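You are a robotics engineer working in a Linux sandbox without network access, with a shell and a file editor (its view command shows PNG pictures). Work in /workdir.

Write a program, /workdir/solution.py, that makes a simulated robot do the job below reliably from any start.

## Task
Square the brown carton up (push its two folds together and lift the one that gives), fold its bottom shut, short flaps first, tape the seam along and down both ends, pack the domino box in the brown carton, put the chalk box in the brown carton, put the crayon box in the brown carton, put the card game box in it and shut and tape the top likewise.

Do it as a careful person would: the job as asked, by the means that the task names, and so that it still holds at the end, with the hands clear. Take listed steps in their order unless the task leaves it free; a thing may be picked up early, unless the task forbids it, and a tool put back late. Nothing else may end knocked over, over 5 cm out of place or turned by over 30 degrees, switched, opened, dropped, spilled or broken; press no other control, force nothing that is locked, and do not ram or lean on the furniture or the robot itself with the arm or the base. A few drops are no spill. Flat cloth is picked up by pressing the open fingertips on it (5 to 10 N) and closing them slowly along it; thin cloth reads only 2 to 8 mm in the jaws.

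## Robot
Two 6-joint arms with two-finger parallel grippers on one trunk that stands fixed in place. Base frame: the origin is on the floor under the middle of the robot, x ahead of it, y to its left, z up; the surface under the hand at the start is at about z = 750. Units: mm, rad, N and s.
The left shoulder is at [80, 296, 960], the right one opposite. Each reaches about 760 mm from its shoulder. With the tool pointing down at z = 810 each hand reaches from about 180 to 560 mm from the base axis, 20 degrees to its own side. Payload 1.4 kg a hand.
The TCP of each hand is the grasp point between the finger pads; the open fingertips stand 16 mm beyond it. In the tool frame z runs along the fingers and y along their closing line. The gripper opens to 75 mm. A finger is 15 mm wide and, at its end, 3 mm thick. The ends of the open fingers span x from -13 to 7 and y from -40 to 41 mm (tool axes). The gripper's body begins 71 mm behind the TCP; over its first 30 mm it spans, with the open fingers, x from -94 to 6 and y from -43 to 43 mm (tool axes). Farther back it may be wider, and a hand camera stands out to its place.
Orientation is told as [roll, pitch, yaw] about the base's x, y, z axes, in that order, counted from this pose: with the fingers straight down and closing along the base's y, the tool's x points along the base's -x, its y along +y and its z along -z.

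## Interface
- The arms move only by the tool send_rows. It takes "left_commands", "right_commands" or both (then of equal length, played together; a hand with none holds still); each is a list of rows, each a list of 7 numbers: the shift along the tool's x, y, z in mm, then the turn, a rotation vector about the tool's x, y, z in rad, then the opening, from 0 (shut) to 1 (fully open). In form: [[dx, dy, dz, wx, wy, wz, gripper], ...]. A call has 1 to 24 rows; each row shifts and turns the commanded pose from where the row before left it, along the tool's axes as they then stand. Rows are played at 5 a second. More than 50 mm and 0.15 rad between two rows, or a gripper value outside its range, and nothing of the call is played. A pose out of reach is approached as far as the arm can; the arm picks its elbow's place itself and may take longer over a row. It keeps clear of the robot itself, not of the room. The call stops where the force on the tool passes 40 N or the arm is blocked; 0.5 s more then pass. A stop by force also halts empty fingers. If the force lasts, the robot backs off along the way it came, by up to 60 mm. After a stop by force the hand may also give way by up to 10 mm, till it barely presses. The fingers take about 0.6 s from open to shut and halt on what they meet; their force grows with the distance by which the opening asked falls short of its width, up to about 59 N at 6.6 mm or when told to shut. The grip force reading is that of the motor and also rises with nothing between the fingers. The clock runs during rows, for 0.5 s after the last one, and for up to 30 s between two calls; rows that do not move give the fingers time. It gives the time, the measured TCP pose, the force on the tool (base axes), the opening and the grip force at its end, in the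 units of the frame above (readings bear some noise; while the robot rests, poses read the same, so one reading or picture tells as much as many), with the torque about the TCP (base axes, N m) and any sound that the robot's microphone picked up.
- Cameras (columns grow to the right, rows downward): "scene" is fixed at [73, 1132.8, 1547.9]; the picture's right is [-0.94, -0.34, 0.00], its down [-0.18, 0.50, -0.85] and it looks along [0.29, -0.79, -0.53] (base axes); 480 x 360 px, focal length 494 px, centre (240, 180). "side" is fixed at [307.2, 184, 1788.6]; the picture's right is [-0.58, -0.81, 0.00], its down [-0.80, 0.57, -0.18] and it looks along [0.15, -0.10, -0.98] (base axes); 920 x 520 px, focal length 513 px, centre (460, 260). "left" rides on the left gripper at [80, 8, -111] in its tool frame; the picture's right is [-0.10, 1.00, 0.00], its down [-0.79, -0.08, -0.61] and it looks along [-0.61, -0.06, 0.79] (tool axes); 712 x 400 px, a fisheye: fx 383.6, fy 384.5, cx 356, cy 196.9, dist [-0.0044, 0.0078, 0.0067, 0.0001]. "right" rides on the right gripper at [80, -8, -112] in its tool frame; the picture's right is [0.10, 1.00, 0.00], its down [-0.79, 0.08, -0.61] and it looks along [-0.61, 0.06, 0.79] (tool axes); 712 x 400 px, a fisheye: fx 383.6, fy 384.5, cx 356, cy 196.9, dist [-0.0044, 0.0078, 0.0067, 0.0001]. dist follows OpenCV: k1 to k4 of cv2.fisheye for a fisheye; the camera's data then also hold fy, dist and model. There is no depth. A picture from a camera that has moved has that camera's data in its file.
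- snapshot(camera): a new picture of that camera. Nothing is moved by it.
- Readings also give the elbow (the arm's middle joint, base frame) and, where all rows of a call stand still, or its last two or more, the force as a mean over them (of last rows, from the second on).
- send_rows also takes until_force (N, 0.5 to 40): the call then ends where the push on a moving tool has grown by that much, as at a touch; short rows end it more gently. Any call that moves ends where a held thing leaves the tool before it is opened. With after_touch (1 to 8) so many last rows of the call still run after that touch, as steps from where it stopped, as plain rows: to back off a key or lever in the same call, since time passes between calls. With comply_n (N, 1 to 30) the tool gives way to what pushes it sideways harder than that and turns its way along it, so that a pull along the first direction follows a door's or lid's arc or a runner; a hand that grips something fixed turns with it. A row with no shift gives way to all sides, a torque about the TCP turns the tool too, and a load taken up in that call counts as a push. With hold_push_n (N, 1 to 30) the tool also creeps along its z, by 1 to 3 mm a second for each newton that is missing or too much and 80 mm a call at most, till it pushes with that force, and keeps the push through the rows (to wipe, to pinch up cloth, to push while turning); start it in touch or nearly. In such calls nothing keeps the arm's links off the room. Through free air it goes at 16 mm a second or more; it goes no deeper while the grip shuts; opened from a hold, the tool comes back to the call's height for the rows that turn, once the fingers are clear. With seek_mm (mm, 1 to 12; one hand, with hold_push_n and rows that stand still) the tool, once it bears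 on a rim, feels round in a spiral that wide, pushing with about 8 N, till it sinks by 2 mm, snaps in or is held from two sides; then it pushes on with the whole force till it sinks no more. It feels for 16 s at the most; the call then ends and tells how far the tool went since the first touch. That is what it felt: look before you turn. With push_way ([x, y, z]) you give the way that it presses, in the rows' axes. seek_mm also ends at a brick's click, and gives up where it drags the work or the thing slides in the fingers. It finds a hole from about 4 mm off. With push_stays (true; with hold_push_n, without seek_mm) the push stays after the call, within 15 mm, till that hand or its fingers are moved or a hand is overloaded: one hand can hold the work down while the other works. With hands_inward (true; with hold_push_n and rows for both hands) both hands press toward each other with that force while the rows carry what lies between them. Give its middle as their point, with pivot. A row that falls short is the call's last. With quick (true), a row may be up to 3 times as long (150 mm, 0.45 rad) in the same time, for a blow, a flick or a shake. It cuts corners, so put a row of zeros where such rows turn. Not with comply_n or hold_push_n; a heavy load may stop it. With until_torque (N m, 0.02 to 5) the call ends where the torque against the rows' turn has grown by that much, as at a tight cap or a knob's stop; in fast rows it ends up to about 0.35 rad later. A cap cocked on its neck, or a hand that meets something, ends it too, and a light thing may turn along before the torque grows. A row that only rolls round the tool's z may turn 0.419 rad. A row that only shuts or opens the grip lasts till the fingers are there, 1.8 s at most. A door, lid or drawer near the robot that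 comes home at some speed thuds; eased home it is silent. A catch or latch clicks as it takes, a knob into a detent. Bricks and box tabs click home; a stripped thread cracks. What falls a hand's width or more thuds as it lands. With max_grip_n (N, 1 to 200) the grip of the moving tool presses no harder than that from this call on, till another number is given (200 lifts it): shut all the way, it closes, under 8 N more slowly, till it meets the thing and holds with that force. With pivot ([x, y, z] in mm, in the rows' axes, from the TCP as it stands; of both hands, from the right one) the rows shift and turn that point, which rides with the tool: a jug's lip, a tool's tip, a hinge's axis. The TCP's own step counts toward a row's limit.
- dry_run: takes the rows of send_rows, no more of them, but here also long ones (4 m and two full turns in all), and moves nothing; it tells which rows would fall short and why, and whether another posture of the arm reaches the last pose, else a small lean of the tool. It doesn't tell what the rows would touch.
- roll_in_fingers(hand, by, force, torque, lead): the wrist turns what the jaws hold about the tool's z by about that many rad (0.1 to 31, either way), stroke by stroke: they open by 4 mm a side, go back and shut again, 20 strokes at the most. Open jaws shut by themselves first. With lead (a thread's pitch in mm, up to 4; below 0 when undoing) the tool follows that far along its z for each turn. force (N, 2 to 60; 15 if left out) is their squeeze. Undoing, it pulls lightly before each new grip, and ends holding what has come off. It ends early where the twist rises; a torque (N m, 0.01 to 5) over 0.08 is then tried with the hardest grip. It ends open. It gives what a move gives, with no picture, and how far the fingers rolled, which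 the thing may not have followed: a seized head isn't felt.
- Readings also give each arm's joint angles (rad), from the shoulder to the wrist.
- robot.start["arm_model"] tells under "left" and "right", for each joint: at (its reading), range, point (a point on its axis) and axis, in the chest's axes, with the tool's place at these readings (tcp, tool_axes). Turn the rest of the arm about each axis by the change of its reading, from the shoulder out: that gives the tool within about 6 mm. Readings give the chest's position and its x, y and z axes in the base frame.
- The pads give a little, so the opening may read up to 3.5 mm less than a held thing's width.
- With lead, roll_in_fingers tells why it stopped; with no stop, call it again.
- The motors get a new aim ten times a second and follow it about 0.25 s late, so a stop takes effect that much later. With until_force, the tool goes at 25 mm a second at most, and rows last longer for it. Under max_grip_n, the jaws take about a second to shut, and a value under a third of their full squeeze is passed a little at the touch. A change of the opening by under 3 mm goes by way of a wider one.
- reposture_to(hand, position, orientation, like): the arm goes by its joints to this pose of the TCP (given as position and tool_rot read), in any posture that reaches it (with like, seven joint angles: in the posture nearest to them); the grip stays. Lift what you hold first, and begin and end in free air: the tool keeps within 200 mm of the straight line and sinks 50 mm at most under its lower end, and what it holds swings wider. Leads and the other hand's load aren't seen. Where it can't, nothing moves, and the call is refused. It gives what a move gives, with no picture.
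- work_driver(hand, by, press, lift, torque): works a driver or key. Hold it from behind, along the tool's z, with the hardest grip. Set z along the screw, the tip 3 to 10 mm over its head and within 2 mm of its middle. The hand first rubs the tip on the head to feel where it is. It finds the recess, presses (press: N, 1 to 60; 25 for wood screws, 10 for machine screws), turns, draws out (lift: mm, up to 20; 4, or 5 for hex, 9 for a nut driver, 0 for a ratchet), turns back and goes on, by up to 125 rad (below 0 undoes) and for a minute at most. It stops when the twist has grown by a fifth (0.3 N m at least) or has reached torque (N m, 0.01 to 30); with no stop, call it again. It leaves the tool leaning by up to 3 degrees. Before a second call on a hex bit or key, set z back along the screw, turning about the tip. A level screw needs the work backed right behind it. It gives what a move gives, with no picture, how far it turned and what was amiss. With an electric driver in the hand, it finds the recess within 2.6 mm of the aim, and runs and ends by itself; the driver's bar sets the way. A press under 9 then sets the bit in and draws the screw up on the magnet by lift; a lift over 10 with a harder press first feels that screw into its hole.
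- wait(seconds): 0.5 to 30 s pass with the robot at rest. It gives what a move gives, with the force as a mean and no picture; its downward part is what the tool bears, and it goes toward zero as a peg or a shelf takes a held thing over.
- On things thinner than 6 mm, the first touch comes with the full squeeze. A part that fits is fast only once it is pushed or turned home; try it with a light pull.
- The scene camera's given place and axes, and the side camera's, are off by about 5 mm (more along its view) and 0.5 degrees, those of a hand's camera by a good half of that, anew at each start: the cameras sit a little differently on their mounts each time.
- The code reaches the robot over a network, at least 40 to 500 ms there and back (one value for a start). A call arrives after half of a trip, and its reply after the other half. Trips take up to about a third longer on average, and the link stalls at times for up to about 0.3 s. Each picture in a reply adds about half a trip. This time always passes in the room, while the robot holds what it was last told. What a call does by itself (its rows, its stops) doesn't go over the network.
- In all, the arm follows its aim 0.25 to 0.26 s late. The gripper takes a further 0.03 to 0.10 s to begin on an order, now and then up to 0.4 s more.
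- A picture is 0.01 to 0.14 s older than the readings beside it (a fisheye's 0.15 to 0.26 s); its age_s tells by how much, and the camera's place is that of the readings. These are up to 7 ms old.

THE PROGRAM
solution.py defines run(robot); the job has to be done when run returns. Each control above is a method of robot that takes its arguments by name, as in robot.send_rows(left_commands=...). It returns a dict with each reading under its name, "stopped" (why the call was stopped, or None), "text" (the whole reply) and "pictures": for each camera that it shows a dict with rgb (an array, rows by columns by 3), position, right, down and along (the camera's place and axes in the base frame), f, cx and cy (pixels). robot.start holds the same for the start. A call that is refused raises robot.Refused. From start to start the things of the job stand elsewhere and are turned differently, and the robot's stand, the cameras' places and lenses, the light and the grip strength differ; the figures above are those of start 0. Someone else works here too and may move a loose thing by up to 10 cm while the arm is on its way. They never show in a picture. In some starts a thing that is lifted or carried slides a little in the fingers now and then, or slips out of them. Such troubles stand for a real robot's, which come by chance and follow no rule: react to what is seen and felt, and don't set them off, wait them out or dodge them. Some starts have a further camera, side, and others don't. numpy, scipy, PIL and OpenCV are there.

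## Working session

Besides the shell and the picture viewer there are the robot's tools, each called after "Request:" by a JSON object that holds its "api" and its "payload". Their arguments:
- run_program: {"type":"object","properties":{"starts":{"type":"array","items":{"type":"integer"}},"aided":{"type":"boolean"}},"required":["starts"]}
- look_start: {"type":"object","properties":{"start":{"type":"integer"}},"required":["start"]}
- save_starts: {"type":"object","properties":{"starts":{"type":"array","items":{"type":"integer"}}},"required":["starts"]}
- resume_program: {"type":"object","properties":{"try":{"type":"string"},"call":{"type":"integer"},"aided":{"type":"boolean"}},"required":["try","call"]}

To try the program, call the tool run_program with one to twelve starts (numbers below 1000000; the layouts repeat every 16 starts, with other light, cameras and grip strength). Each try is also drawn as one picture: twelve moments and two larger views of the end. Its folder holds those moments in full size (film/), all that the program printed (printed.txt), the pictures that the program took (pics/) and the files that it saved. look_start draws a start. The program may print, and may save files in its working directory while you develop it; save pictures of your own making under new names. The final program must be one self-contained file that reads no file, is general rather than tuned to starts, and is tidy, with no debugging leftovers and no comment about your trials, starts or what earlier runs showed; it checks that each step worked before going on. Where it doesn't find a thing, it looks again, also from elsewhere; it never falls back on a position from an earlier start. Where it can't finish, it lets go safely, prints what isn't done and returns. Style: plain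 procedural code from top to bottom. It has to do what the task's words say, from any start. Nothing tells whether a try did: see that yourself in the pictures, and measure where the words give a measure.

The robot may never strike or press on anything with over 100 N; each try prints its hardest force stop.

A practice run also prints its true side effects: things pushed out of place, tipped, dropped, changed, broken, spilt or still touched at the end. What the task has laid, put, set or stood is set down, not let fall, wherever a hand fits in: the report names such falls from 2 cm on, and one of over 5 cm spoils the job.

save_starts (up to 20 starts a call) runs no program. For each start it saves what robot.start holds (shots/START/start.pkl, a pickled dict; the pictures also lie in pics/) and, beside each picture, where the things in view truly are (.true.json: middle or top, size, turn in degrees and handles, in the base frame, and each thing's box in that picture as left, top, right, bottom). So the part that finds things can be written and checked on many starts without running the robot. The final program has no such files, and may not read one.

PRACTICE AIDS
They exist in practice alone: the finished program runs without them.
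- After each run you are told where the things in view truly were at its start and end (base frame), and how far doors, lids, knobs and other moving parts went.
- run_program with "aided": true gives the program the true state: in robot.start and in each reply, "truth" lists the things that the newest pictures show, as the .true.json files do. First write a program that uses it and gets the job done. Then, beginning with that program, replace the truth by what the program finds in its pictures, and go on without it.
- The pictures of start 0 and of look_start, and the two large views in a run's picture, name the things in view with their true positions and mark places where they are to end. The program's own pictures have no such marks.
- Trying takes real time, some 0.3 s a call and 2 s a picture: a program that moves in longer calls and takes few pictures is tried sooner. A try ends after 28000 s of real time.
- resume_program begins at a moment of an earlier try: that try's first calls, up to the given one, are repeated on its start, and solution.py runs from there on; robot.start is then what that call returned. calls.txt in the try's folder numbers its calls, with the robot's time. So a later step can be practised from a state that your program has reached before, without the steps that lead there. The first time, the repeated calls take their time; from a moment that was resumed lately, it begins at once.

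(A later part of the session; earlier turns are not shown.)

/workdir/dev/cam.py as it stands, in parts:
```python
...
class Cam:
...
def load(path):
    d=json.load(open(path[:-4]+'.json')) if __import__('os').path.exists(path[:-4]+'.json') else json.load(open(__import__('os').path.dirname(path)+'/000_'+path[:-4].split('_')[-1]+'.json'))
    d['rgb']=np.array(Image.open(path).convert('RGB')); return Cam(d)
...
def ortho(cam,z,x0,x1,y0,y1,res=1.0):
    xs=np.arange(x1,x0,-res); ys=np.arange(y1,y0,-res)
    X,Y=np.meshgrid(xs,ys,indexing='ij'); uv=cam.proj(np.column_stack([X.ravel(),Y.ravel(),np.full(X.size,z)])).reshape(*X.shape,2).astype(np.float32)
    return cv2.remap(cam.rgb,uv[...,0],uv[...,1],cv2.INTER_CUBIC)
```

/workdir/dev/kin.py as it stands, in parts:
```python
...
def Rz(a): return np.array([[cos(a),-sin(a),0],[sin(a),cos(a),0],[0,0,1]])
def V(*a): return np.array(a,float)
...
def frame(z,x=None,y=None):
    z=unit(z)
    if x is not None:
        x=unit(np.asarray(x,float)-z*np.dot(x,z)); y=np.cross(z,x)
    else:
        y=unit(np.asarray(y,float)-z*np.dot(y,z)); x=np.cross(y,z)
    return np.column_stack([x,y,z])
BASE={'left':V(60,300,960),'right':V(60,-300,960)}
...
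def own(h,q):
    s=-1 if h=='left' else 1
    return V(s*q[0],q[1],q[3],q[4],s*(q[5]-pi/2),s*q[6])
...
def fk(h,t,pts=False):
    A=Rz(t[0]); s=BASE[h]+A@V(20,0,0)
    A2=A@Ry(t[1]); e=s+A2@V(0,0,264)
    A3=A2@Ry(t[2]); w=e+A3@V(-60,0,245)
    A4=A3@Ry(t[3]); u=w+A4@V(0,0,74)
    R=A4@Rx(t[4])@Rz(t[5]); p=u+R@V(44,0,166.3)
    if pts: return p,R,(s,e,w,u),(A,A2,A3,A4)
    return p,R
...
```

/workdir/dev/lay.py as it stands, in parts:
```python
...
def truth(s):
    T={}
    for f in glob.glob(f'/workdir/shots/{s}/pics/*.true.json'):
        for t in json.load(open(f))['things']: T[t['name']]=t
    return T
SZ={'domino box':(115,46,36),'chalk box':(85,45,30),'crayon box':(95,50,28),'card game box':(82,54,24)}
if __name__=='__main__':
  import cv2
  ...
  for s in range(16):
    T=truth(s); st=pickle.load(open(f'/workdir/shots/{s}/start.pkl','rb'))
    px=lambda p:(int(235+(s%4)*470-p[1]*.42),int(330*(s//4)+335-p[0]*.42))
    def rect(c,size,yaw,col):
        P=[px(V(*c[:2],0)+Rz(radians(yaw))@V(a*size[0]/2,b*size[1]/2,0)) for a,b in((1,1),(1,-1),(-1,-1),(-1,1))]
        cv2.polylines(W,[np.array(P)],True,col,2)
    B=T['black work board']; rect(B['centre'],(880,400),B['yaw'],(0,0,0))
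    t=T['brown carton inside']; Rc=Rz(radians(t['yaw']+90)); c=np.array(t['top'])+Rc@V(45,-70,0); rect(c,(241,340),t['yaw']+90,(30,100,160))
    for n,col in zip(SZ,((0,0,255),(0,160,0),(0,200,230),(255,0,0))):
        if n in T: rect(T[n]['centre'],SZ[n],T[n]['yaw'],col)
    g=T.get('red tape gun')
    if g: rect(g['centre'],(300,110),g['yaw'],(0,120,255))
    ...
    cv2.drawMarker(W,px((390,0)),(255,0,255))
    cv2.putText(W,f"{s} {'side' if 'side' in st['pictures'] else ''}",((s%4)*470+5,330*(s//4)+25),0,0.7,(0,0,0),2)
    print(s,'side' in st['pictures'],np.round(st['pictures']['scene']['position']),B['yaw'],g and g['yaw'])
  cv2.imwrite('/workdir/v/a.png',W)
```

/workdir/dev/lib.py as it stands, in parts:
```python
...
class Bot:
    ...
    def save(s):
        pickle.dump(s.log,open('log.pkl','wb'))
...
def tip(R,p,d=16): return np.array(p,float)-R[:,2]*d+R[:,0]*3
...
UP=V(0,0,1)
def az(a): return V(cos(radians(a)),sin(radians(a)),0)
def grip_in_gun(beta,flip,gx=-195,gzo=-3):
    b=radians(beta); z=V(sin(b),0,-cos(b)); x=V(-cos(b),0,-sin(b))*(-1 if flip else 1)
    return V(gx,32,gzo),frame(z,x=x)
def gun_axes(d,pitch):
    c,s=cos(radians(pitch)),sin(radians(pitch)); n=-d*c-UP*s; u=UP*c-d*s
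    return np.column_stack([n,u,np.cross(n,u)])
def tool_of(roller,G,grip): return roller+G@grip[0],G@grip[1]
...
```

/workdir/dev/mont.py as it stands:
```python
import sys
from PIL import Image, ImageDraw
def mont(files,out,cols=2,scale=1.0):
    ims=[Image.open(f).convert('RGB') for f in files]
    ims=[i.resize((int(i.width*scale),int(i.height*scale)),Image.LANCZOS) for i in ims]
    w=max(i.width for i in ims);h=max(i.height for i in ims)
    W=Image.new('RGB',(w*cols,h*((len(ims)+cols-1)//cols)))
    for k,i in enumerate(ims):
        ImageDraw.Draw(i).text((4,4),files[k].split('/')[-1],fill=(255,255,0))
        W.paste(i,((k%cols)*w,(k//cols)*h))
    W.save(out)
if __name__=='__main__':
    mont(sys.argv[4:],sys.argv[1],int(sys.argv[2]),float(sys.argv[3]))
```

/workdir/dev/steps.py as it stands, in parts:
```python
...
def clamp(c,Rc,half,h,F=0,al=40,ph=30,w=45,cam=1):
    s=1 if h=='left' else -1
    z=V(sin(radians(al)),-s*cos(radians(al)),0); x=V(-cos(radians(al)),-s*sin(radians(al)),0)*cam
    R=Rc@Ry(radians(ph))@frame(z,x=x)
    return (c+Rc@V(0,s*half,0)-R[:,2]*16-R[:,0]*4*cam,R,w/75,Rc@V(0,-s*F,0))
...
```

View /workdir/v/a.png

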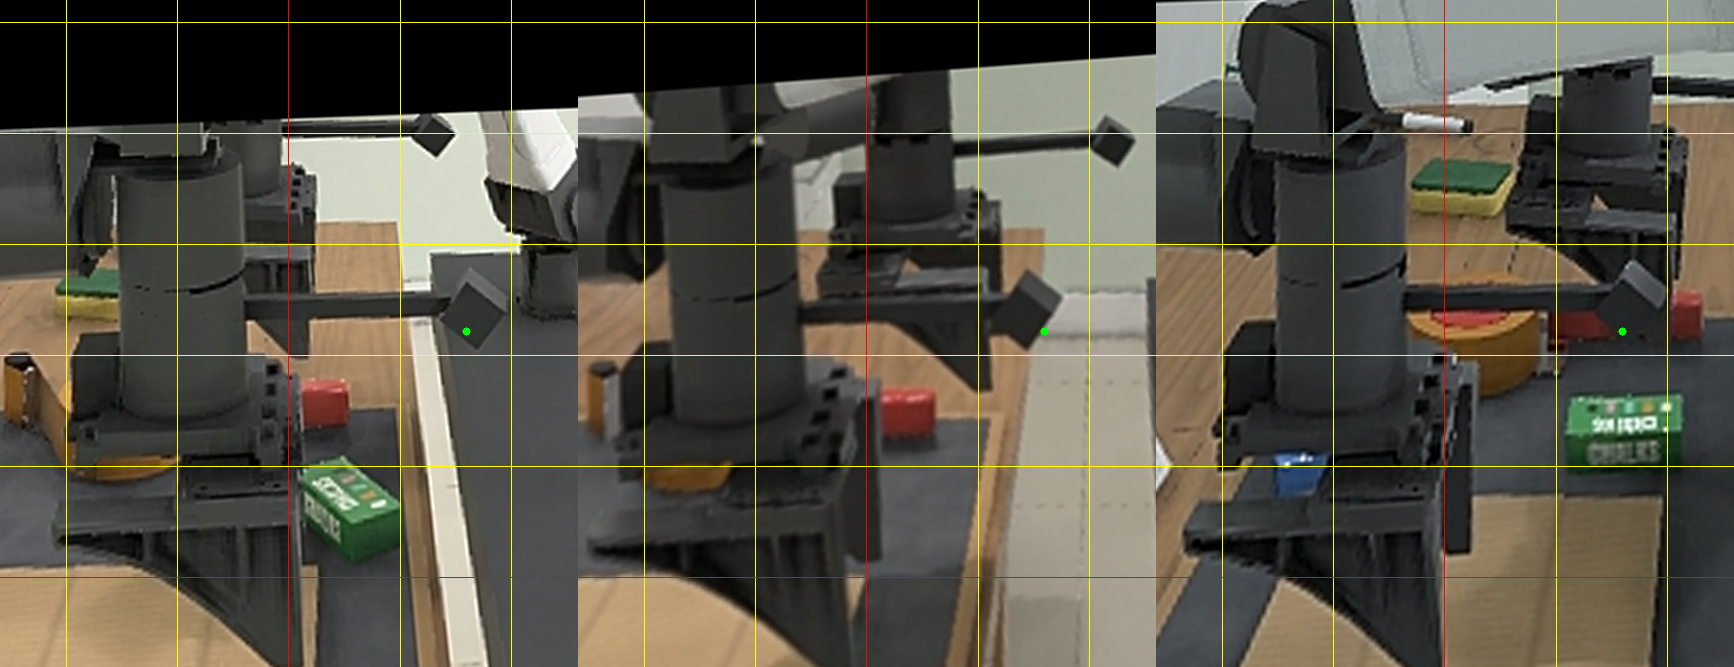

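```bash
cd /workdir/dev; python3 - <<'E'
s=open('lay.py').read()
s=s.replace("B=T['black work board'];","B={'centre':BOARD[s],'yaw':-90};").replace("if __name__","BOARD=[(480,96),(390,-90),(490,10),(440,10),(390,110),(390,10),(490,60),(390,-90),(390,10),(390,10),(440,10),(490,60),(390,-90),(390,-40),(390,-40),(390,-40)]\nif __name__")
s=s.replace("t=T['brown carton inside']; Rc=Rz(radians(t['yaw']+90)); c=np.array(t['top'])+Rc@V(45,-70,0); rect(c,(241,340),t['yaw']+90,(30,100,160))","t=T.get('brown carton inside',{'yaw':-90,'top':(BOARD[s][0]-45,BOARD[s][1]+70,0)}); Rc=Rz(radians(t['yaw']+90)); c=np.array(t['top'])+Rc@V(45,-70,0); rect(c,(241,340),t['yaw']+90,(30,100,160))")
s=s.replace("g=T.get('red tape gun')","g=([v for k,v in T.items() if 'tape gun' in k]+[None])[0]").replace("B['yaw'],g and g['yaw'])","g and (g['name'],g['yaw'],np.round(np.array(g['centre'][:2])-BOARD[s])),[k for k in T if not k.startswith('brown') and k not in SZ and 'gun' not in k and 'board' not in k])")
open('lay.py','w').write(s)
E
python3 lay.py
```

```text
0 True [  73. 1133. 1548.] None ['base tier left door']
1 True [ -46. -689. 1340.] None []
2 True [ 365.  716. 1595.] ('red tape gun', 0.0, array([   9., -360.])) ['base tier left snap bead', 'base tier left door', 'base tier left side panel', 'base tier door frame', 'base tier right door']
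3 True [ 299. -647. 1494.] None ['base tier left door']
4 True [ 247.  881. 1331.] ('red tape gun', 0.0, array([   8., -360.])) []
5 True [ 289. -610. 1607.] ('red tape gun', 0.0, array([   8., -360.])) ['base tier left door', 'base tier front snap bead']
6 True [ 341. -560. 1495.] None ['base tier left door']
7 True [ 884. -209. 1578.] None ['base tier left door', 'base tier front snap bead', 'base tier door frame']
8 True [ 214.  817. 1417.] None ['base tier left door']
9 True [ 168. -787. 1807.] None ['base tier left door']
10 True [ 104. -532. 1662.] ('red tape gun', 0.0, array([   9., -360.])) ['base tier left door']
11 True [ 200.  872. 1337.] None ['base tier left door']
12 True [ 780.  270. 1617.] None ['base tier left door']
13 True [  43. -614. 1422.] None ['base tier left door', 'base tier front snap bead', 'base tier door frame']
14 True [ 875.  127. 1593.] ('red tape gun', 0.0, array([   8., -360.])) ['base tier left door']
15 True [ 941. -132. 1460.] None ['base tier left door', 'base tier front snap bead']
```

View /workdir/v/a.png

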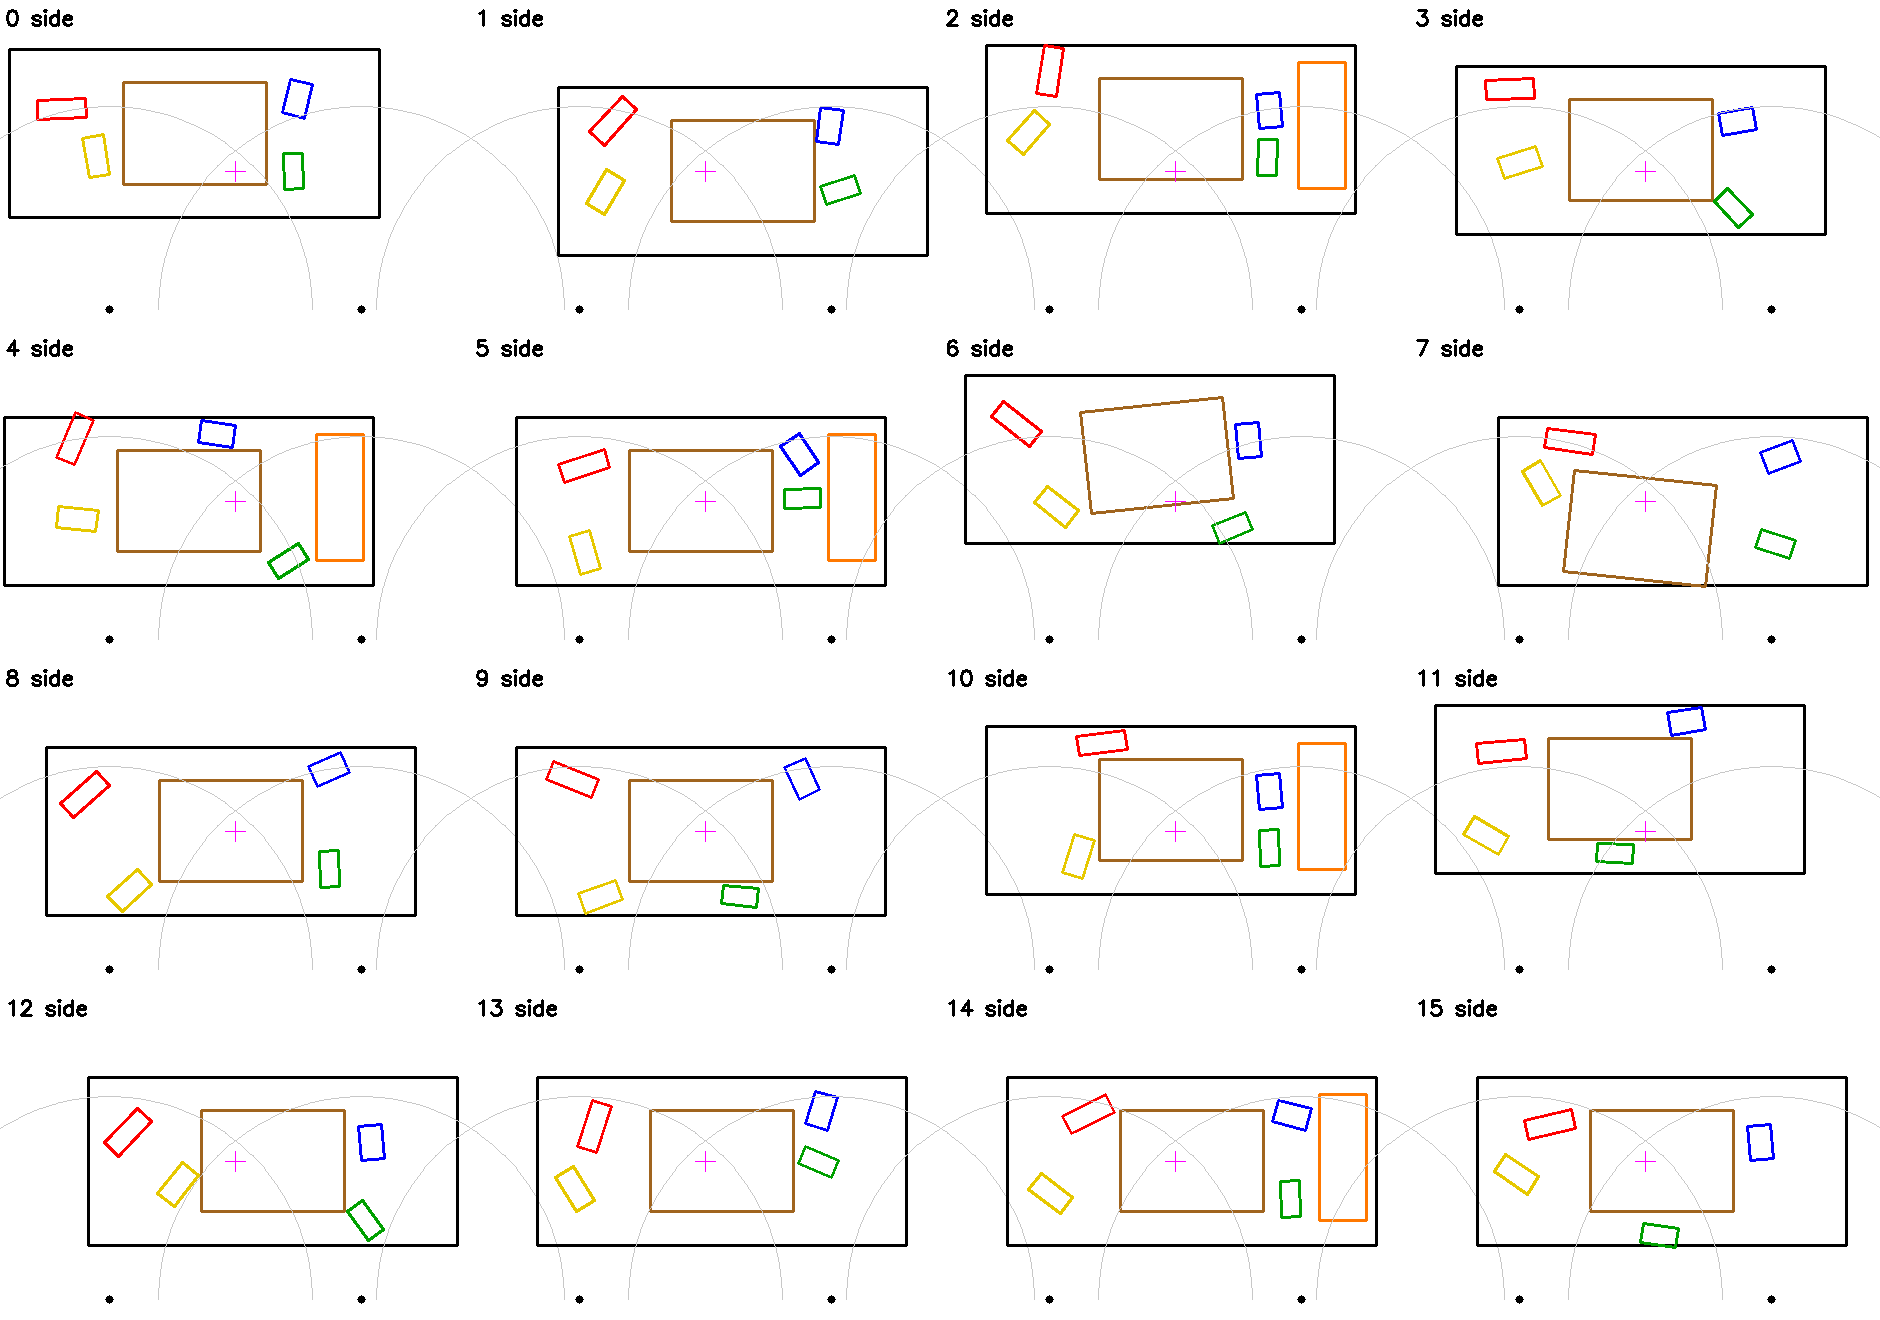

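```bash
cd /workdir/dev; cat > s8.py <<'E'
from steps import *
def m(h,p,R): return ik(h,p,R)[1]
res=[]
for flip in(0,1):
 for beta in(-30,-15,0,15,30,45,60):
  g1=grip_in_gun(beta,flip); row=[]
  for a in range(0,360,15):
    e=az(a); mm=9
    for hz in(927,857):
        top=V(385,0,hz+5)
        pts=[(-140,-55,80),(-120,42,78),(-86,12,70),(40,12,50),(130,20,38),(116,-55,38),(116,-55,52)]
        mm=min(mm,min(m('right',*tool_of(top+e*s+UP*z,gun_axes(e,p),g1)) for s,z,p in pts))
    if mm>0.05: row.append(f'{a}:{mm:.2f}')
  pick=[round(m('right',*tool_of(V(bx+150,by-410,786),np.eye(3),g1)),2) for bx,by in((390,-90),(390,110),(490,10),(480,96))]
  print(flip,beta,pick,*row)
E
python3 s8.py; cat > s9.py <<'E'
from steps import *
import itertools
# left hand: two tips, rigid with the carton, 180 deg about w
for a in(135,):
  e=az(a); w=np.cross(e,UP); out=[]
  for sgn,al,cam,ph,a1 in itertools.product((1,-1),(10,20,30,40),(1,-1),range(-180,180,15),(135,150)):
    mm=9; low=9999
    for k in np.linspace(0,1,9):
        e=az(a+(a1-a)*sin(pi*k)); w=np.cross(e,UP)
        Rc=np.column_stack([-e,w,UP])@Ry(sgn*pi*k); c=V(385,0,np.interp(k,[0,.15,.5,.85,1],[880,930,900,880,811]))
        p,R,_,_=clamp(c,Rc,72,'left',al=al,ph=ph,cam=cam); mm=min(mm,m:=ik('left',p,R)[1])
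        if k==1: low=min((p+R@V(*q))[2] for q in((95,0,-120),(-94,43,-71),(-94,-43,-71),(6,43,-71),(6,-43,-71),(-44,0,-200)))
    out.append((round(mm,2),sgn,al,cam,ph,a1,round(low)))
  for o in sorted(out,reverse=True)[:14]: print(o)
E
python3 s9.py
```

```text
0 -30 [np.float64(0.2), np.float64(0.28), -1.09, np.float64(-0.23)]
0 -15 [np.float64(0.54), np.float64(0.61), np.float64(0.26), np.float64(0.32)]
0 0 [np.float64(0.86), np.float64(0.94), np.float64(0.69), np.float64(0.74)]
0 15 [np.float64(0.92), np.float64(0.71), np.float64(1.11), np.float64(1.12)]
0 30 [np.float64(0.67), np.float64(0.44), np.float64(0.89), np.float64(0.81)]
0 45 [np.float64(0.46), np.float64(0.18), np.float64(0.62), np.float64(0.54)]
0 60 [np.float64(0.29), np.float64(-0.0), np.float64(0.42), np.float64(0.34)]
1 -30 [np.float64(-0.67), np.float64(-1.0), np.float64(-0.95), np.float64(-1.05)]
1 -15 [np.float64(-0.57), np.float64(-0.97), np.float64(-0.91), np.float64(-1.04)]
1 0 [np.float64(-0.47), np.float64(-0.95), np.float64(-0.89), np.float64(-1.03)] 105:0.35 120:0.45 135:0.36 150:0.18
1 15 [np.float64(-0.4), np.float64(-0.93), np.float64(-0.87), np.float64(-1.02)] 120:0.38 135:0.53 150:0.63 165:0.30
1 30 [np.float64(-0.36), np.float64(-0.91), np.float64(-0.86), np.float64(-1.02)] 135:0.42 150:0.55 165:0.32
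1 45 [np.float64(-0.37), np.float64(-0.92), np.float64(-0.88), np.float64(-1.03)]
1 60 [np.float64(-0.47), np.float64(-0.95), np.float64(-0.93), np.float64(-1.04)]
(-1.34, 1, 40, 1, -75, 150, 781)
(-1.34, 1, 40, 1, -75, 135, 781)
(np.float64(-1.38), 1, 40, -1, -75, 150, 822)
(np.float64(-1.39), 1, 40, -1, -75, 135, 822)
(-1.42, 1, 30, 1, -75, 150, 760)
(-1.42, 1, 30, 1, -75, 135, 760)
(-1.42, -1, 30, 1, -75, 150, 760)
(-1.45, 1, 20, -1, -75, 135, 766)
(-1.49, 1, 40, 1, -90, 150, 792)
(-1.49, 1, 40, 1, -90, 135, 792)
(-1.5, 1, 20, 1, -75, 135, 740)
(-1.5, -1, 20, 1, -75, 150, 740)
(-1.51, 1, 30, 1, -90, 150, 770)
(-1.51, 1, 30, 1, -90, 135, 770)
```

```bash
cd /workdir/dev; cat > s9.py <<'E'
from steps import *
import itertools
out=[]
for a in(120,135,150):
  for sgn,al,cam,ph,far,hi in itertools.product((1,-1),(0,10,20,30,40),(1,-1),range(-180,180,15),(0,50),(0,50)):
    mm=9; low=9999
    for k in np.linspace(0,1,7):
        e=az(a); w=np.cross(e,UP)
        Rc=np.column_stack([-e,w,UP])@Ry(sgn*pi*k); c=V(385,0,np.interp(k,[0,.15,.5,.85,1],[890,940+hi,920+hi,890+hi,835]))+w*far*sin(pi*k)
        p,R,_,_=clamp(c,Rc,72,'right',al=al,ph=ph,cam=cam); mm=min(mm,m:=ik('right',p,R)[1])
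        if mm<-0.7: break
        if k==1: low=min((p+R@V(*q))[2] for q in((95,0,-120),(-94,43,-71),(-94,-43,-71),(6,43,-71),(6,-43,-71),(-44,0,-200)))
    out.append((round(float(mm),2),a,sgn,al,cam,ph,far,hi,round(low)))
for o in sorted(out,reverse=True)[:14]: print(o)
E
python3 s9.py
```

```text
(-0.36, 135, 1, 40, -1, 0, 50, 50, 792)
(-0.36, 135, 1, 40, -1, 0, 50, 0, 792)
(-0.36, 135, 1, 40, -1, 0, 0, 50, 792)
(-0.36, 135, 1, 40, -1, 0, 0, 0, 792)
(-0.42, 120, -1, 40, -1, -180, 50, 50, 792)
(-0.42, 120, -1, 40, -1, -180, 50, 0, 792)
(-0.42, 120, -1, 40, -1, -180, 0, 50, 792)
(-0.42, 120, -1, 40, -1, -180, 0, 0, 792)
(-0.43, 135, -1, 40, -1, -180, 50, 50, 792)
(-0.43, 135, -1, 40, -1, -180, 50, 0, 792)
(-0.43, 135, -1, 40, -1, -180, 0, 50, 792)
(-0.43, 135, -1, 40, -1, -180, 0, 0, 792)
(-0.49, 150, 1, 40, -1, 0, 50, 50, 792)
(-0.49, 150, 1, 40, -1, 0, 50, 0, 792)
```

```bash
cd /workdir/dev; cat > s9.py <<'E'
from steps import *
import itertools
HP=np.array([(98,0,-122),(82,11,-103),(82,-11,-103),(82,0,-140),(-94,43,-71),(-94,-43,-71),(6,43,-71),(6,-43,-71),(-94,43,-101),(-94,-43,-101),(-44,35,-200),(-44,-35,-200),(-80,0,-200),(-10,0,-200)],float)
def poses(tipn,sgn,c0,a=135):
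    e=az(a); w=np.cross(e,UP)
    z={2:[880,915,925,905,861],3:[861,900,905,875,811]}[tipn]
    for k in np.linspace(0,1,5):
        Rc=np.column_stack([-e,w,UP])@Ry(sgn*pi/2*k); yield V(*c0,np.interp(k,np.linspace(0,1,5),z)+20),Rc,w
spots=[(385,0),(395,50),(370,-30)]
out=[]
for sgn,al,cam,ph in itertools.product((1,-1),(20,30,40,50),(1,-1),range(0,195,15)):
    mm=9; low=9999; cl=999
    for sp in spots:
      for t in(2,3):
        for c,Rc,w in poses(t,sgn,sp):
            p,R,_,_=clamp(c,Rc,72,'right',al=al,ph=ph,cam=cam); mm=min(mm,ik('right',p,R)[1]); Q=p+HP@R.T
            low=min(low,Q[:,2].min()); cl=min(cl,(-(Q-c)@w).min()-72)
    out.append((round(float(mm),2),sgn,al,cam,ph,round(low),round(cl)))
for o in sorted(out,reverse=True)[:10]: print('two right',o)
out=[]
for lean,sk,roll in itertools.product((40,50,60,70),range(0,70,10),range(0,360,30)):
    mm=9; low=9999; cl=999
    for sp in spots:
      for t in(2,3):
        for c,Rc,w in poses(t,1,sp):
            d=Rz(radians(sk))@-w; R=frame(d*sin(radians(lean))-UP*cos(radians(lean)),x=-d-UP)@Rz(radians(roll)); p=tip(R,c+w*72)
            mm=min(mm,ik('left',p,R)[1]); Q=p+HP@R.T; low=min(low,Q[:,2].min()); cl=min(cl,((Q-c)@w).min()-72)
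    if cl>15 and low>800: out.append((round(float(mm),2),lean,sk,roll,round(low),round(cl)))
for o in sorted(out,reverse=True)[:10]: print('one left',o)
E
python3 s9.py
```

```text
two right (0.56, 1, 50, -1, 45, 843, -13)
two right (0.49, -1, 50, -1, 135, 843, -13)
two right (0.47, 1, 50, -1, 30, 857, -13)
two right (0.47, -1, 50, -1, 120, 824, -13)
two right (0.39, 1, 50, -1, 60, 824, -13)
two right (0.39, -1, 50, -1, 150, 857, -13)
two right (0.38, 1, 40, -1, 60, 818, 9)
two right (0.36, 1, 40, -1, 45, 831, 9)
two right (0.33, 1, 40, -1, 30, 835, 9)
two right (0.32, -1, 40, -1, 120, 818, 9)
one left (0.52, 60, 50, 300, 838, 15)
one left (0.46, 60, 40, 330, 822, 25)
one left (0.45, 60, 40, 240, 803, 15)
one left (0.43, 60, 40, 300, 838, 26)
one left (0.43, 60, 40, 270, 837, 20)
one left (0.38, 50, 40, 300, 855, 16)
one left (0.35, 70, 50, 300, 822, 19)
one left (0.31, 70, 40, 300, 822, 35)
one left (0.31, 70, 40, 270, 820, 28)
one left (0.21, 50, 30, 180, 817, 26)
```

```bash
cd /workdir/dev; cat > s10.py <<'E'
from steps import *
import itertools
HP=np.array([(98,0,-122),(82,11,-103),(82,-11,-103),(82,0,-140),(-94,43,-71),(-94,-43,-71),(6,43,-71),(6,-43,-71),(-94,43,-101),(-94,-43,-101),(-44,35,-200),(-44,-35,-200),(-80,0,-200),(-10,0,-200)],float)
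def poses(s,c0,a=130):
    for k in np.linspace(0,1,5):
        c=V(*s[:2],0)*(1-k)+V(*c0,0)*k; Rc=Rz(radians(s[2]+(a-90-s[2])*k*k))@Ry(pi/2*k)
        c[2]=np.interp(k,np.linspace(0,1,5),[831,905,930,920,880]); yield c+Rc@V(-15,0,0),Rc
cases=[((390,0,0),(385,0)),((480,50,0),(395,50)),((390,-20,0),(370,-20)),((492,20,6),(395,20)),((332,20,-6),(370,0)),((490,0,0),(395,0))]
out=[]
for al,cam,ph in itertools.product((20,26,33,40,50),(1,-1),range(0,75,10)):
    mm=9; low=9999; cl=999
    for cs in cases:
        for c,Rc in poses(*cs):
            p,R,_,_=clamp(c,Rc,103,'left',al=al,ph=ph,cam=cam); mm=min(mm,ik('left',p,R)[1]); Q=p+HP@R.T
            low=min(low,Q[:,2].min()); cl=min(cl,((Q-c)@Rc[:,1]).min()-103)
    out.append((round(float(mm),2),al,cam,ph,round(low),round(cl)))
for o in sorted(out,reverse=True)[:8]: print('two left',o)
out=[]
for lean,azi,roll in itertools.product((40,50,60,70),range(40,120,10),range(0,360,30)):
    mm=9; low=9999; cl=999
    for cs in cases:
        for c,Rc in poses(*cs):
            d=az(azi); R=frame(d*sin(radians(lean))-UP*cos(radians(lean)),x=-d-UP)@Rz(radians(roll)); p=tip(R,c-Rc[:,1]*103)
            mm=min(mm,ik('right',p,R)[1]); Q=p+HP@R.T; low=min(low,Q[:,2].min()); cl=min(cl,(-(Q-c)@Rc[:,1]).min()-103)
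    if cl>10 and low>800: out.append((round(float(mm),2),lean,azi,roll,round(low),round(cl)))
for o in sorted(out,reverse=True)[:8]: print('one right',o)
E
python3 s10.py
```

```text
two left (0.29, 40, -1, 60, 835, 9)
two left (0.29, 33, -1, 60, 819, 24)
two left (0.26, 50, -1, 60, 857, -13)
two left (0.24, 26, -1, 60, 804, 39)
two left (0.23, 26, -1, 50, 805, 39)
two left (0.22, 26, -1, 70, 802, 39)
two left (0.19, 40, -1, 70, 837, 9)
two left (0.19, 33, -1, 70, 820, 24)
one right (0.5, 60, 90, 30, 822, 24)
one right (0.49, 60, 90, 120, 803, 15)
one right (0.49, 60, 90, 90, 837, 20)
one right (0.49, 60, 90, 60, 838, 26)
one right (0.49, 60, 80, 60, 838, 15)
one right (0.44, 60, 80, 30, 822, 12)
one right (0.37, 70, 80, 60, 822, 19)
one right (0.36, 50, 100, 180, 817, 26)
```

```bash
cd /workdir/dev; cat > s11.py <<'E'
from cam import *
import pickle
from lay import BOARD
rows=[]
for s in range(16):
    st=pickle.load(open(f'/workdir/shots/{s}/start.pkl','rb')); c=Cam(st['pictures']['side']); bx,by=BOARD[s]
    im=ortho(c,759,bx-300,bx+320,by-680,by+560,2.6); cv2.putText(im,str(s),(5,20),0,0.7,(255,255,0),2); rows.append(im)
Image.fromarray(np.vstack([np.hstack(rows[i:i+4]) for i in range(0,16,4)])).save('/workdir/v/a.png')
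E
python3 s11.py
```

```text
(no output)
```

View /workdir/v/a.png

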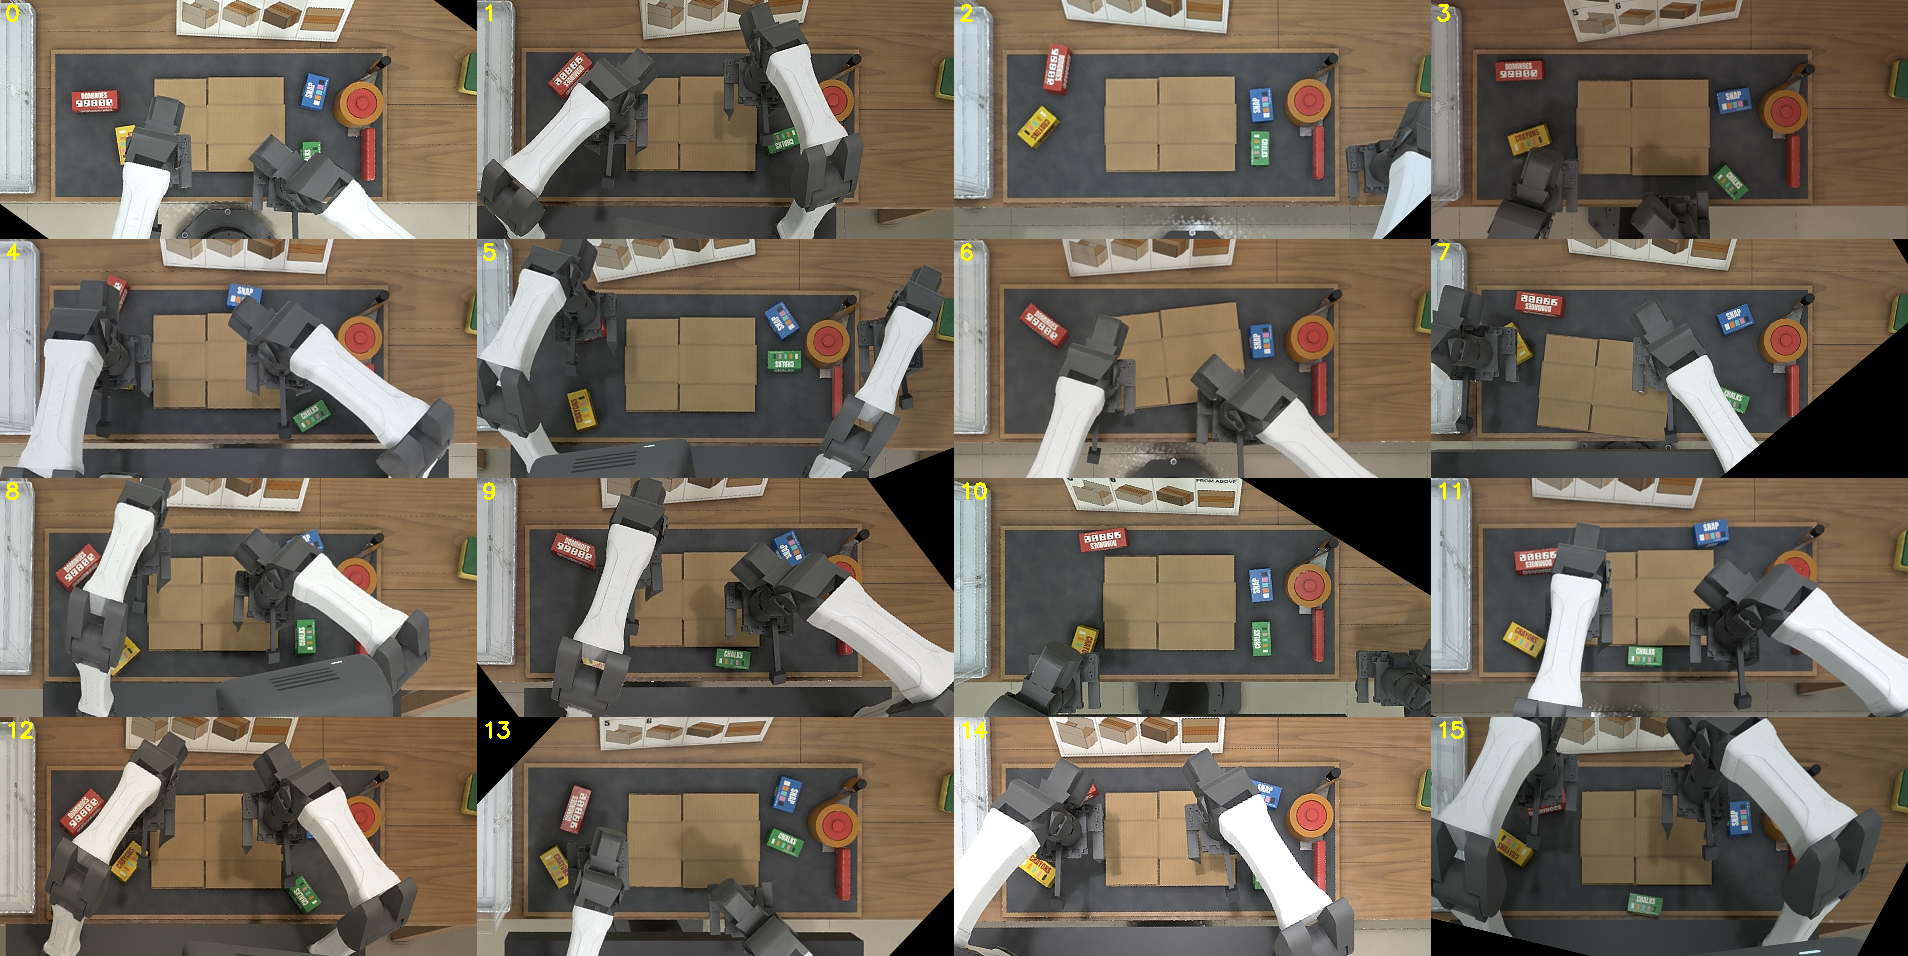

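Request:
{"api": "save_starts", "payload": {"starts": [16,17,18,19,20,21,22,23,24,25,26,27,28,29,30,31]}}

```text
shots/16: start.pkl, pics/000_scene.true.json, pics/000_right.true.json, pics/000_left.true.json, pics/000_side.true.json
shots/17: start.pkl, pics/000_scene.true.json, pics/000_right.true.json, pics/000_left.true.json, pics/000_side.true.json
shots/18: start.pkl, pics/000_scene.true.json, pics/000_right.true.json, pics/000_left.true.json, pics/000_side.true.json
shots/19: start.pkl, pics/000_scene.true.json, pics/000_right.true.json, pics/000_left.true.json, pics/000_side.true.json
shots/20: start.pkl, pics/000_scene.true.json, pics/000_right.true.json, pics/000_left.true.json, pics/000_side.true.json
shots/21: start.pkl, pics/000_scene.true.json, pics/000_right.true.json, pics/000_left.true.json, pics/000_side.true.json
shots/22: start.pkl, pics/000_scene.true.json, pics/000_right.true.json, pics/000_left.true.json, pics/000_side.true.json
shots/23: start.pkl, pics/000_scene.true.json, pics/000_right.true.json, pics/000_left.true.json, pics/000_side.true.json
shots/24: start.pkl, pics/000_scene.true.json, pics/000_right.true.json, pics/000_left.true.json, pics/000_side.true.json
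shots/25: start.pkl, pics/000_scene.true.json, pics/000_right.true.json, pics/000_left.true.json, pics/000_side.true.json
shots/26: start.pkl, pics/000_scene.true.json, pics/000_right.true.json, pics/000_left.true.json, pics/000_side.true.json
shots/27: start.pkl, pics/000_scene.true.json, pics/000_right.true.json, pics/000_left.true.json, pics/000_side.true.json
shots/28: start.pkl, pics/000_scene.true.json, pics/000_right.true.json, pics/000_left.true.json, pics/000_side.true.json
shots/29: start.pkl, pics/000_scene.true.json, pics/000_right.true.json, pics/000_left.true.json, pics/000_side.true.json
shots/30: start.pkl, pics/000_scene.true.json, pics/000_right.true.json, pics/000_left.true.json, pics/000_side.true.json
shots/31: start.pkl, pics/000_scene.true.json, pics/000_right.true.json, pics/000_left.true.json, pics/000_side.true.json
```

```bash
cd /workdir/dev; cat > s12.py <<'E'
from cam import *
import pickle
from lay import truth
for s in range(32):
    st=pickle.load(open(f'/workdir/shots/{s}/start.pkl','rb')); T=truth(s)
    e=[np.round(fk(h,own(h,st[h+'_joint angles']))[0]-st[h+'_position']).astype(int) for h in BASE]
    print(s,*e,st['chest position'] if 'chest position' in st else '',np.round(st['left_position']).astype(int),np.round(st['right_position']).astype(int),np.round(st['pictures']['scene']['position']).astype(int),st['pictures']['scene']['rgb'].shape[:2],st['pictures']['left']['rgb'].shape[:2],round(st['pictures']['left']['f']),T.get('chalk box',{}).get('centre'))
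print(st.keys()); print(st['arm_model']['left'])
E
python3 s12.py
```

```text
0 [0 0 0] [0 0 0] [0.1, 0.0, 960.0] [319 233 971] [272  -5 971] [  73 1133 1548] (360, 480) (400, 712) 384 [390.0, -139.0, 774.0]
1 [0 0 0] [0 0 0] [0.2, -0.1, 960.0] [ 256   92 1022] [ 345 -194  971] [ -46 -689 1340] (360, 480) (400, 712) 384 [345.0, -323.0, 774.0]
2 [0 0 0] [0 0 0] [-0.1, 0.1, 960.0] [ 238  491 1022] [ 283 -434  969] [ 365  716 1595] (360, 480) (400, 712) 384 [423.0, -220.0, 774.0]
3 [-1  0  0] [1 0 0] [-0.1, -0.0, 959.9] [331 210 970] [268 -50 971] [ 299 -647 1494] (360, 480) (400, 712) 384 [302.0, -210.0, 774.0]
4 [0 0 0] [0 0 0] [-0.1, -0.0, 960.1] [275 285 972] [272 -16 971] [ 247  881 1331] (360, 480) (400, 712) 384 [247.0, -127.0, 774.0]
5 [0 0 0] [0 0 0] [0.1, 0.2, 959.8] [346 190 971] [ 286 -430 1000] [ 289 -610 1607] (360, 480) (400, 712) 384 [397.0, -232.0, 774.0]
6 [0 0 0] [0 0 0] [0.0, -0.0, 960.2] [336 207 972] [ 272  -29 1000] [ 341 -560 1495] (360, 480) (400, 712) 384 [327.0, -137.0, 774.0]
7 [0 0 0] [0 0 0] [-0.1, -0.1, 960.0] [328 218 972] [ 305 -132  972] [ 884 -209 1578] (360, 480) (400, 712) 384 [288.0, -311.0, 774.0]
8 [0 0 0] [0 0 0] [0.0, -0.1, 960.0] [345 194 971] [264 -69 972] [ 214  817 1417] (360, 480) (400, 712) 384 [300.0, -225.0, 774.0]
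9 [0 0 0] [0 0 0] [-0.0, 0.0, 960.1] [347 191 970] [268 -53 971] [ 168 -787 1807] (360, 480) (400, 712) 384 [235.0, -83.0, 774.0]
10 [0 0 0] [0 0 0] [0.1, -0.0, 960.1] [ 289  166 1024] [ 278 -443  970] [ 104 -532 1662] (360, 480) (400, 712) 384 [350.0, -225.0, 774.0]
11 [0 0 0] [0 0 0] [0.0, -0.1, 959.9] [312 241 972] [273 -20 970] [ 200  872 1337] (360, 480) (400, 712) 384 [337.0, 72.0, 774.0]
12 [0 0 0] [0 0 0] [-0.2, 0.1, 960.0] [321  95 971] [ 297 -154 1013] [ 780  270 1617] (360, 480) (400, 712) 384 [249.0, -311.0, 774.0]
13 [0 0 0] [0 0 0] [0.2, 0.0, 960.1] [336 208 971] [ 265  -74 1018] [  43 -614 1422] (360, 480) (400, 712) 384 [388.0, -270.0, 774.0]
14 [0 0 0] [0 0 0] [0.2, 0.0, 960.1] [302 144 971] [ 301 -145  971] [ 875  127 1593] (360, 480) (400, 712) 384 [300.0, -275.0, 774.0]
15 [0 0 0] [0 0 0] [0.1, 0.0, 960.0] [348 190 971] [320 -92 971] [ 941 -132 1460] (360, 480) (400, 712) 384 [213.0, -34.0, 774.0]
16 [0 0 0] [0 0 0] [0.0, -0.1, 960.1] [204 517 972] [271 -25 971] [ 347  782 1553] (360, 480) (400, 712) 384 [390.0, -139.0, 774.0]
17 [0 0 0] [1 0 0] [0.0, -0.0, 960.0] [314 110 971] [ 304 -135  971] [ 239 -732 1447] (360, 480) (400, 712) 384 [345.0, -323.0, 774.0]
18 [0 0 0] [0 0 1] [-0.1, 0.2, 959.9] [237 491 970] [268 -57 998] [ 317  604 1650] (360, 480) (400, 712) 384 [423.0, -220.0, 774.0]
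19 [0 0 0] [0 0 0] [-0.2, 0.2, 960.0] [ 234  492 1029] [268 -57 971] [ 999  -71 1617] (360, 480) (400, 712) 384 [302.0, -210.0, 774.0]
20 [0 0 0] [1 0 0] [0.1, 0.0, 960.0] [294 264 972] [271  10 993] [ 253  874 1345] (360, 480) (400, 712) 384 [247.0, -127.0, 774.0]
21 [0 0 0] [0 0 0] [0.0, -0.0, 960.0] [ 294  159 1011] [ 286 -430 1012] [ 919 -392 1510] (360, 480) (400, 712) 384 [397.0, -232.0, 774.0]
22 [0 0 0] [0 0 0] [0.0, 0.0, 960.0] [222 506 974] [ 292 -417  971] [  61  538 1660] (360, 480) (400, 712) 384 [327.0, -137.0, 774.0]
23 [0 0 0] [0 0 0] [0.1, -0.0, 960.1] [336 201 972] [ 310 -125  972] [-396 -734 1572] (360, 480) (400, 712) 384 [288.0, -311.0, 774.0]
24 [0 0 0] [0 0 0] [-0.0, -0.1, 960.0] [ 291  166 1011] [269 -45 970] [  43  726 1475] (360, 480) (400, 712) 384 [300.0, -225.0, 774.0]
25 [0 0 0] [0 0 0] [-0.1, -0.1, 960.2] [330 218 971] [266 -61 971] [ -54  933 1697] (360, 480) (400, 712) 384 [235.0, -83.0, 774.0]
26 [0 0 0] [0 0 0] [0.1, -0.2, 960.1] [346 189 971] [ 279 -444  970] [ 722  382 1615] (360, 480) (400, 712) 384 [350.0, -225.0, 774.0]
27 [0 0 0] [0 0 0] [0.1, 0.0, 959.9] [321 230 971] [271 -21 992] [ 167  857 1344] (360, 480) (400, 712) 384 [337.0, 72.0, 774.0]
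28 [0 0 0] [-1  0  0] [0.0, 0.2, 960.0] [317 113 972] [ 298 -149 1020] [ 911   84 1567] (360, 480) (400, 712) 384 [249.0, -311.0, 774.0]
29 [0 0 0] [0 0 0] [0.1, -0.2, 960.1] [ 255  476 1025] [ 272 -455 1007] [-277  538 1910] (360, 480) (400, 712) 384 [388.0, -270.0, 774.0]
30 [0 0 0] [0 0 0] [0.1, 0.1, 960.0] [299 150 971] [263 -73 994] [ 120 -643 1456] (360, 480) (400, 712) 384 [300.0, -275.0, 774.0]
31 [0 0 0] [0 0 0] [-0.2, -0.1, 960.0] [ 287  172 1003] [265 -67 971] [ 926   20 1500] (360, 480) (400, 712) 384 [213.0, -34.0, 774.0]
dict_keys(['stopped', 'text', 'clock', 'left_position', 'left_tool_rot', 'left_wrist_force', 'left_moment', 'left_gripper_width', 'left_finger_force', 'left_joint angles', 'left_elbow', 'right_position', 'right_tool_rot', 'right_wrist_force', 'right_moment', 'right_gripper_width', 'right_finger_force', 'right_joint angles', 'right_elbow', 'chest position', 'chest axes', 'pictures', 'arm_model'])
{'at': [0.44349, 0.10873, 0.0, 1.62124, 1.41162, 1.57603, 0.44419], 'range': [[-2.58309, 3.01942], [-1.53589, 2.05949], [0.0, 0.0], [0.03491, 3.05433], [-1.53589, 1.53589], [0.03491, 3.10669], [-2.05949, 2.05949]], 'point': [[60.0, 300.0, -40.9], [78.1, 291.4, 0.0], [78.1, 291.4, 0.0], [103.9, 279.1, 262.4], [331.0, 171.2, 282.8], [366.7, 154.3, 208.8], [331.1, 171.4, 173.5]], 'axis': [[0.0, 0.0, -1.0], [0.4291, 0.9032, 0.0], [0.0, 0.0, 0.0], [0.4291, 0.9032, 0.0], [0.4291, 0.9032, 0.0], [0.9032, -0.4291, 0.0], [-0.0022, -0.0047, 1.0]], 'slides': [False, False, False, False, False, False, False], 'tcp': [287.4, 172.0, 42.5], 'tool_axes': [[-1.0, -0.0007, -0.0022], [-0.0007, 1.0, 0.0047], [0.0022, 0.0047, -1.0]]}
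```

```bash
cd /workdir; python3 dev/mont.py v/a.png 4 1 $(for s in 7 12 15 19 21 26 28 31 5 8 23 29; do cp shots/$s/pics/000_scene.png /tmp/s$s.png; echo /tmp/s$s.png; done)
```

```text
(no output)
```

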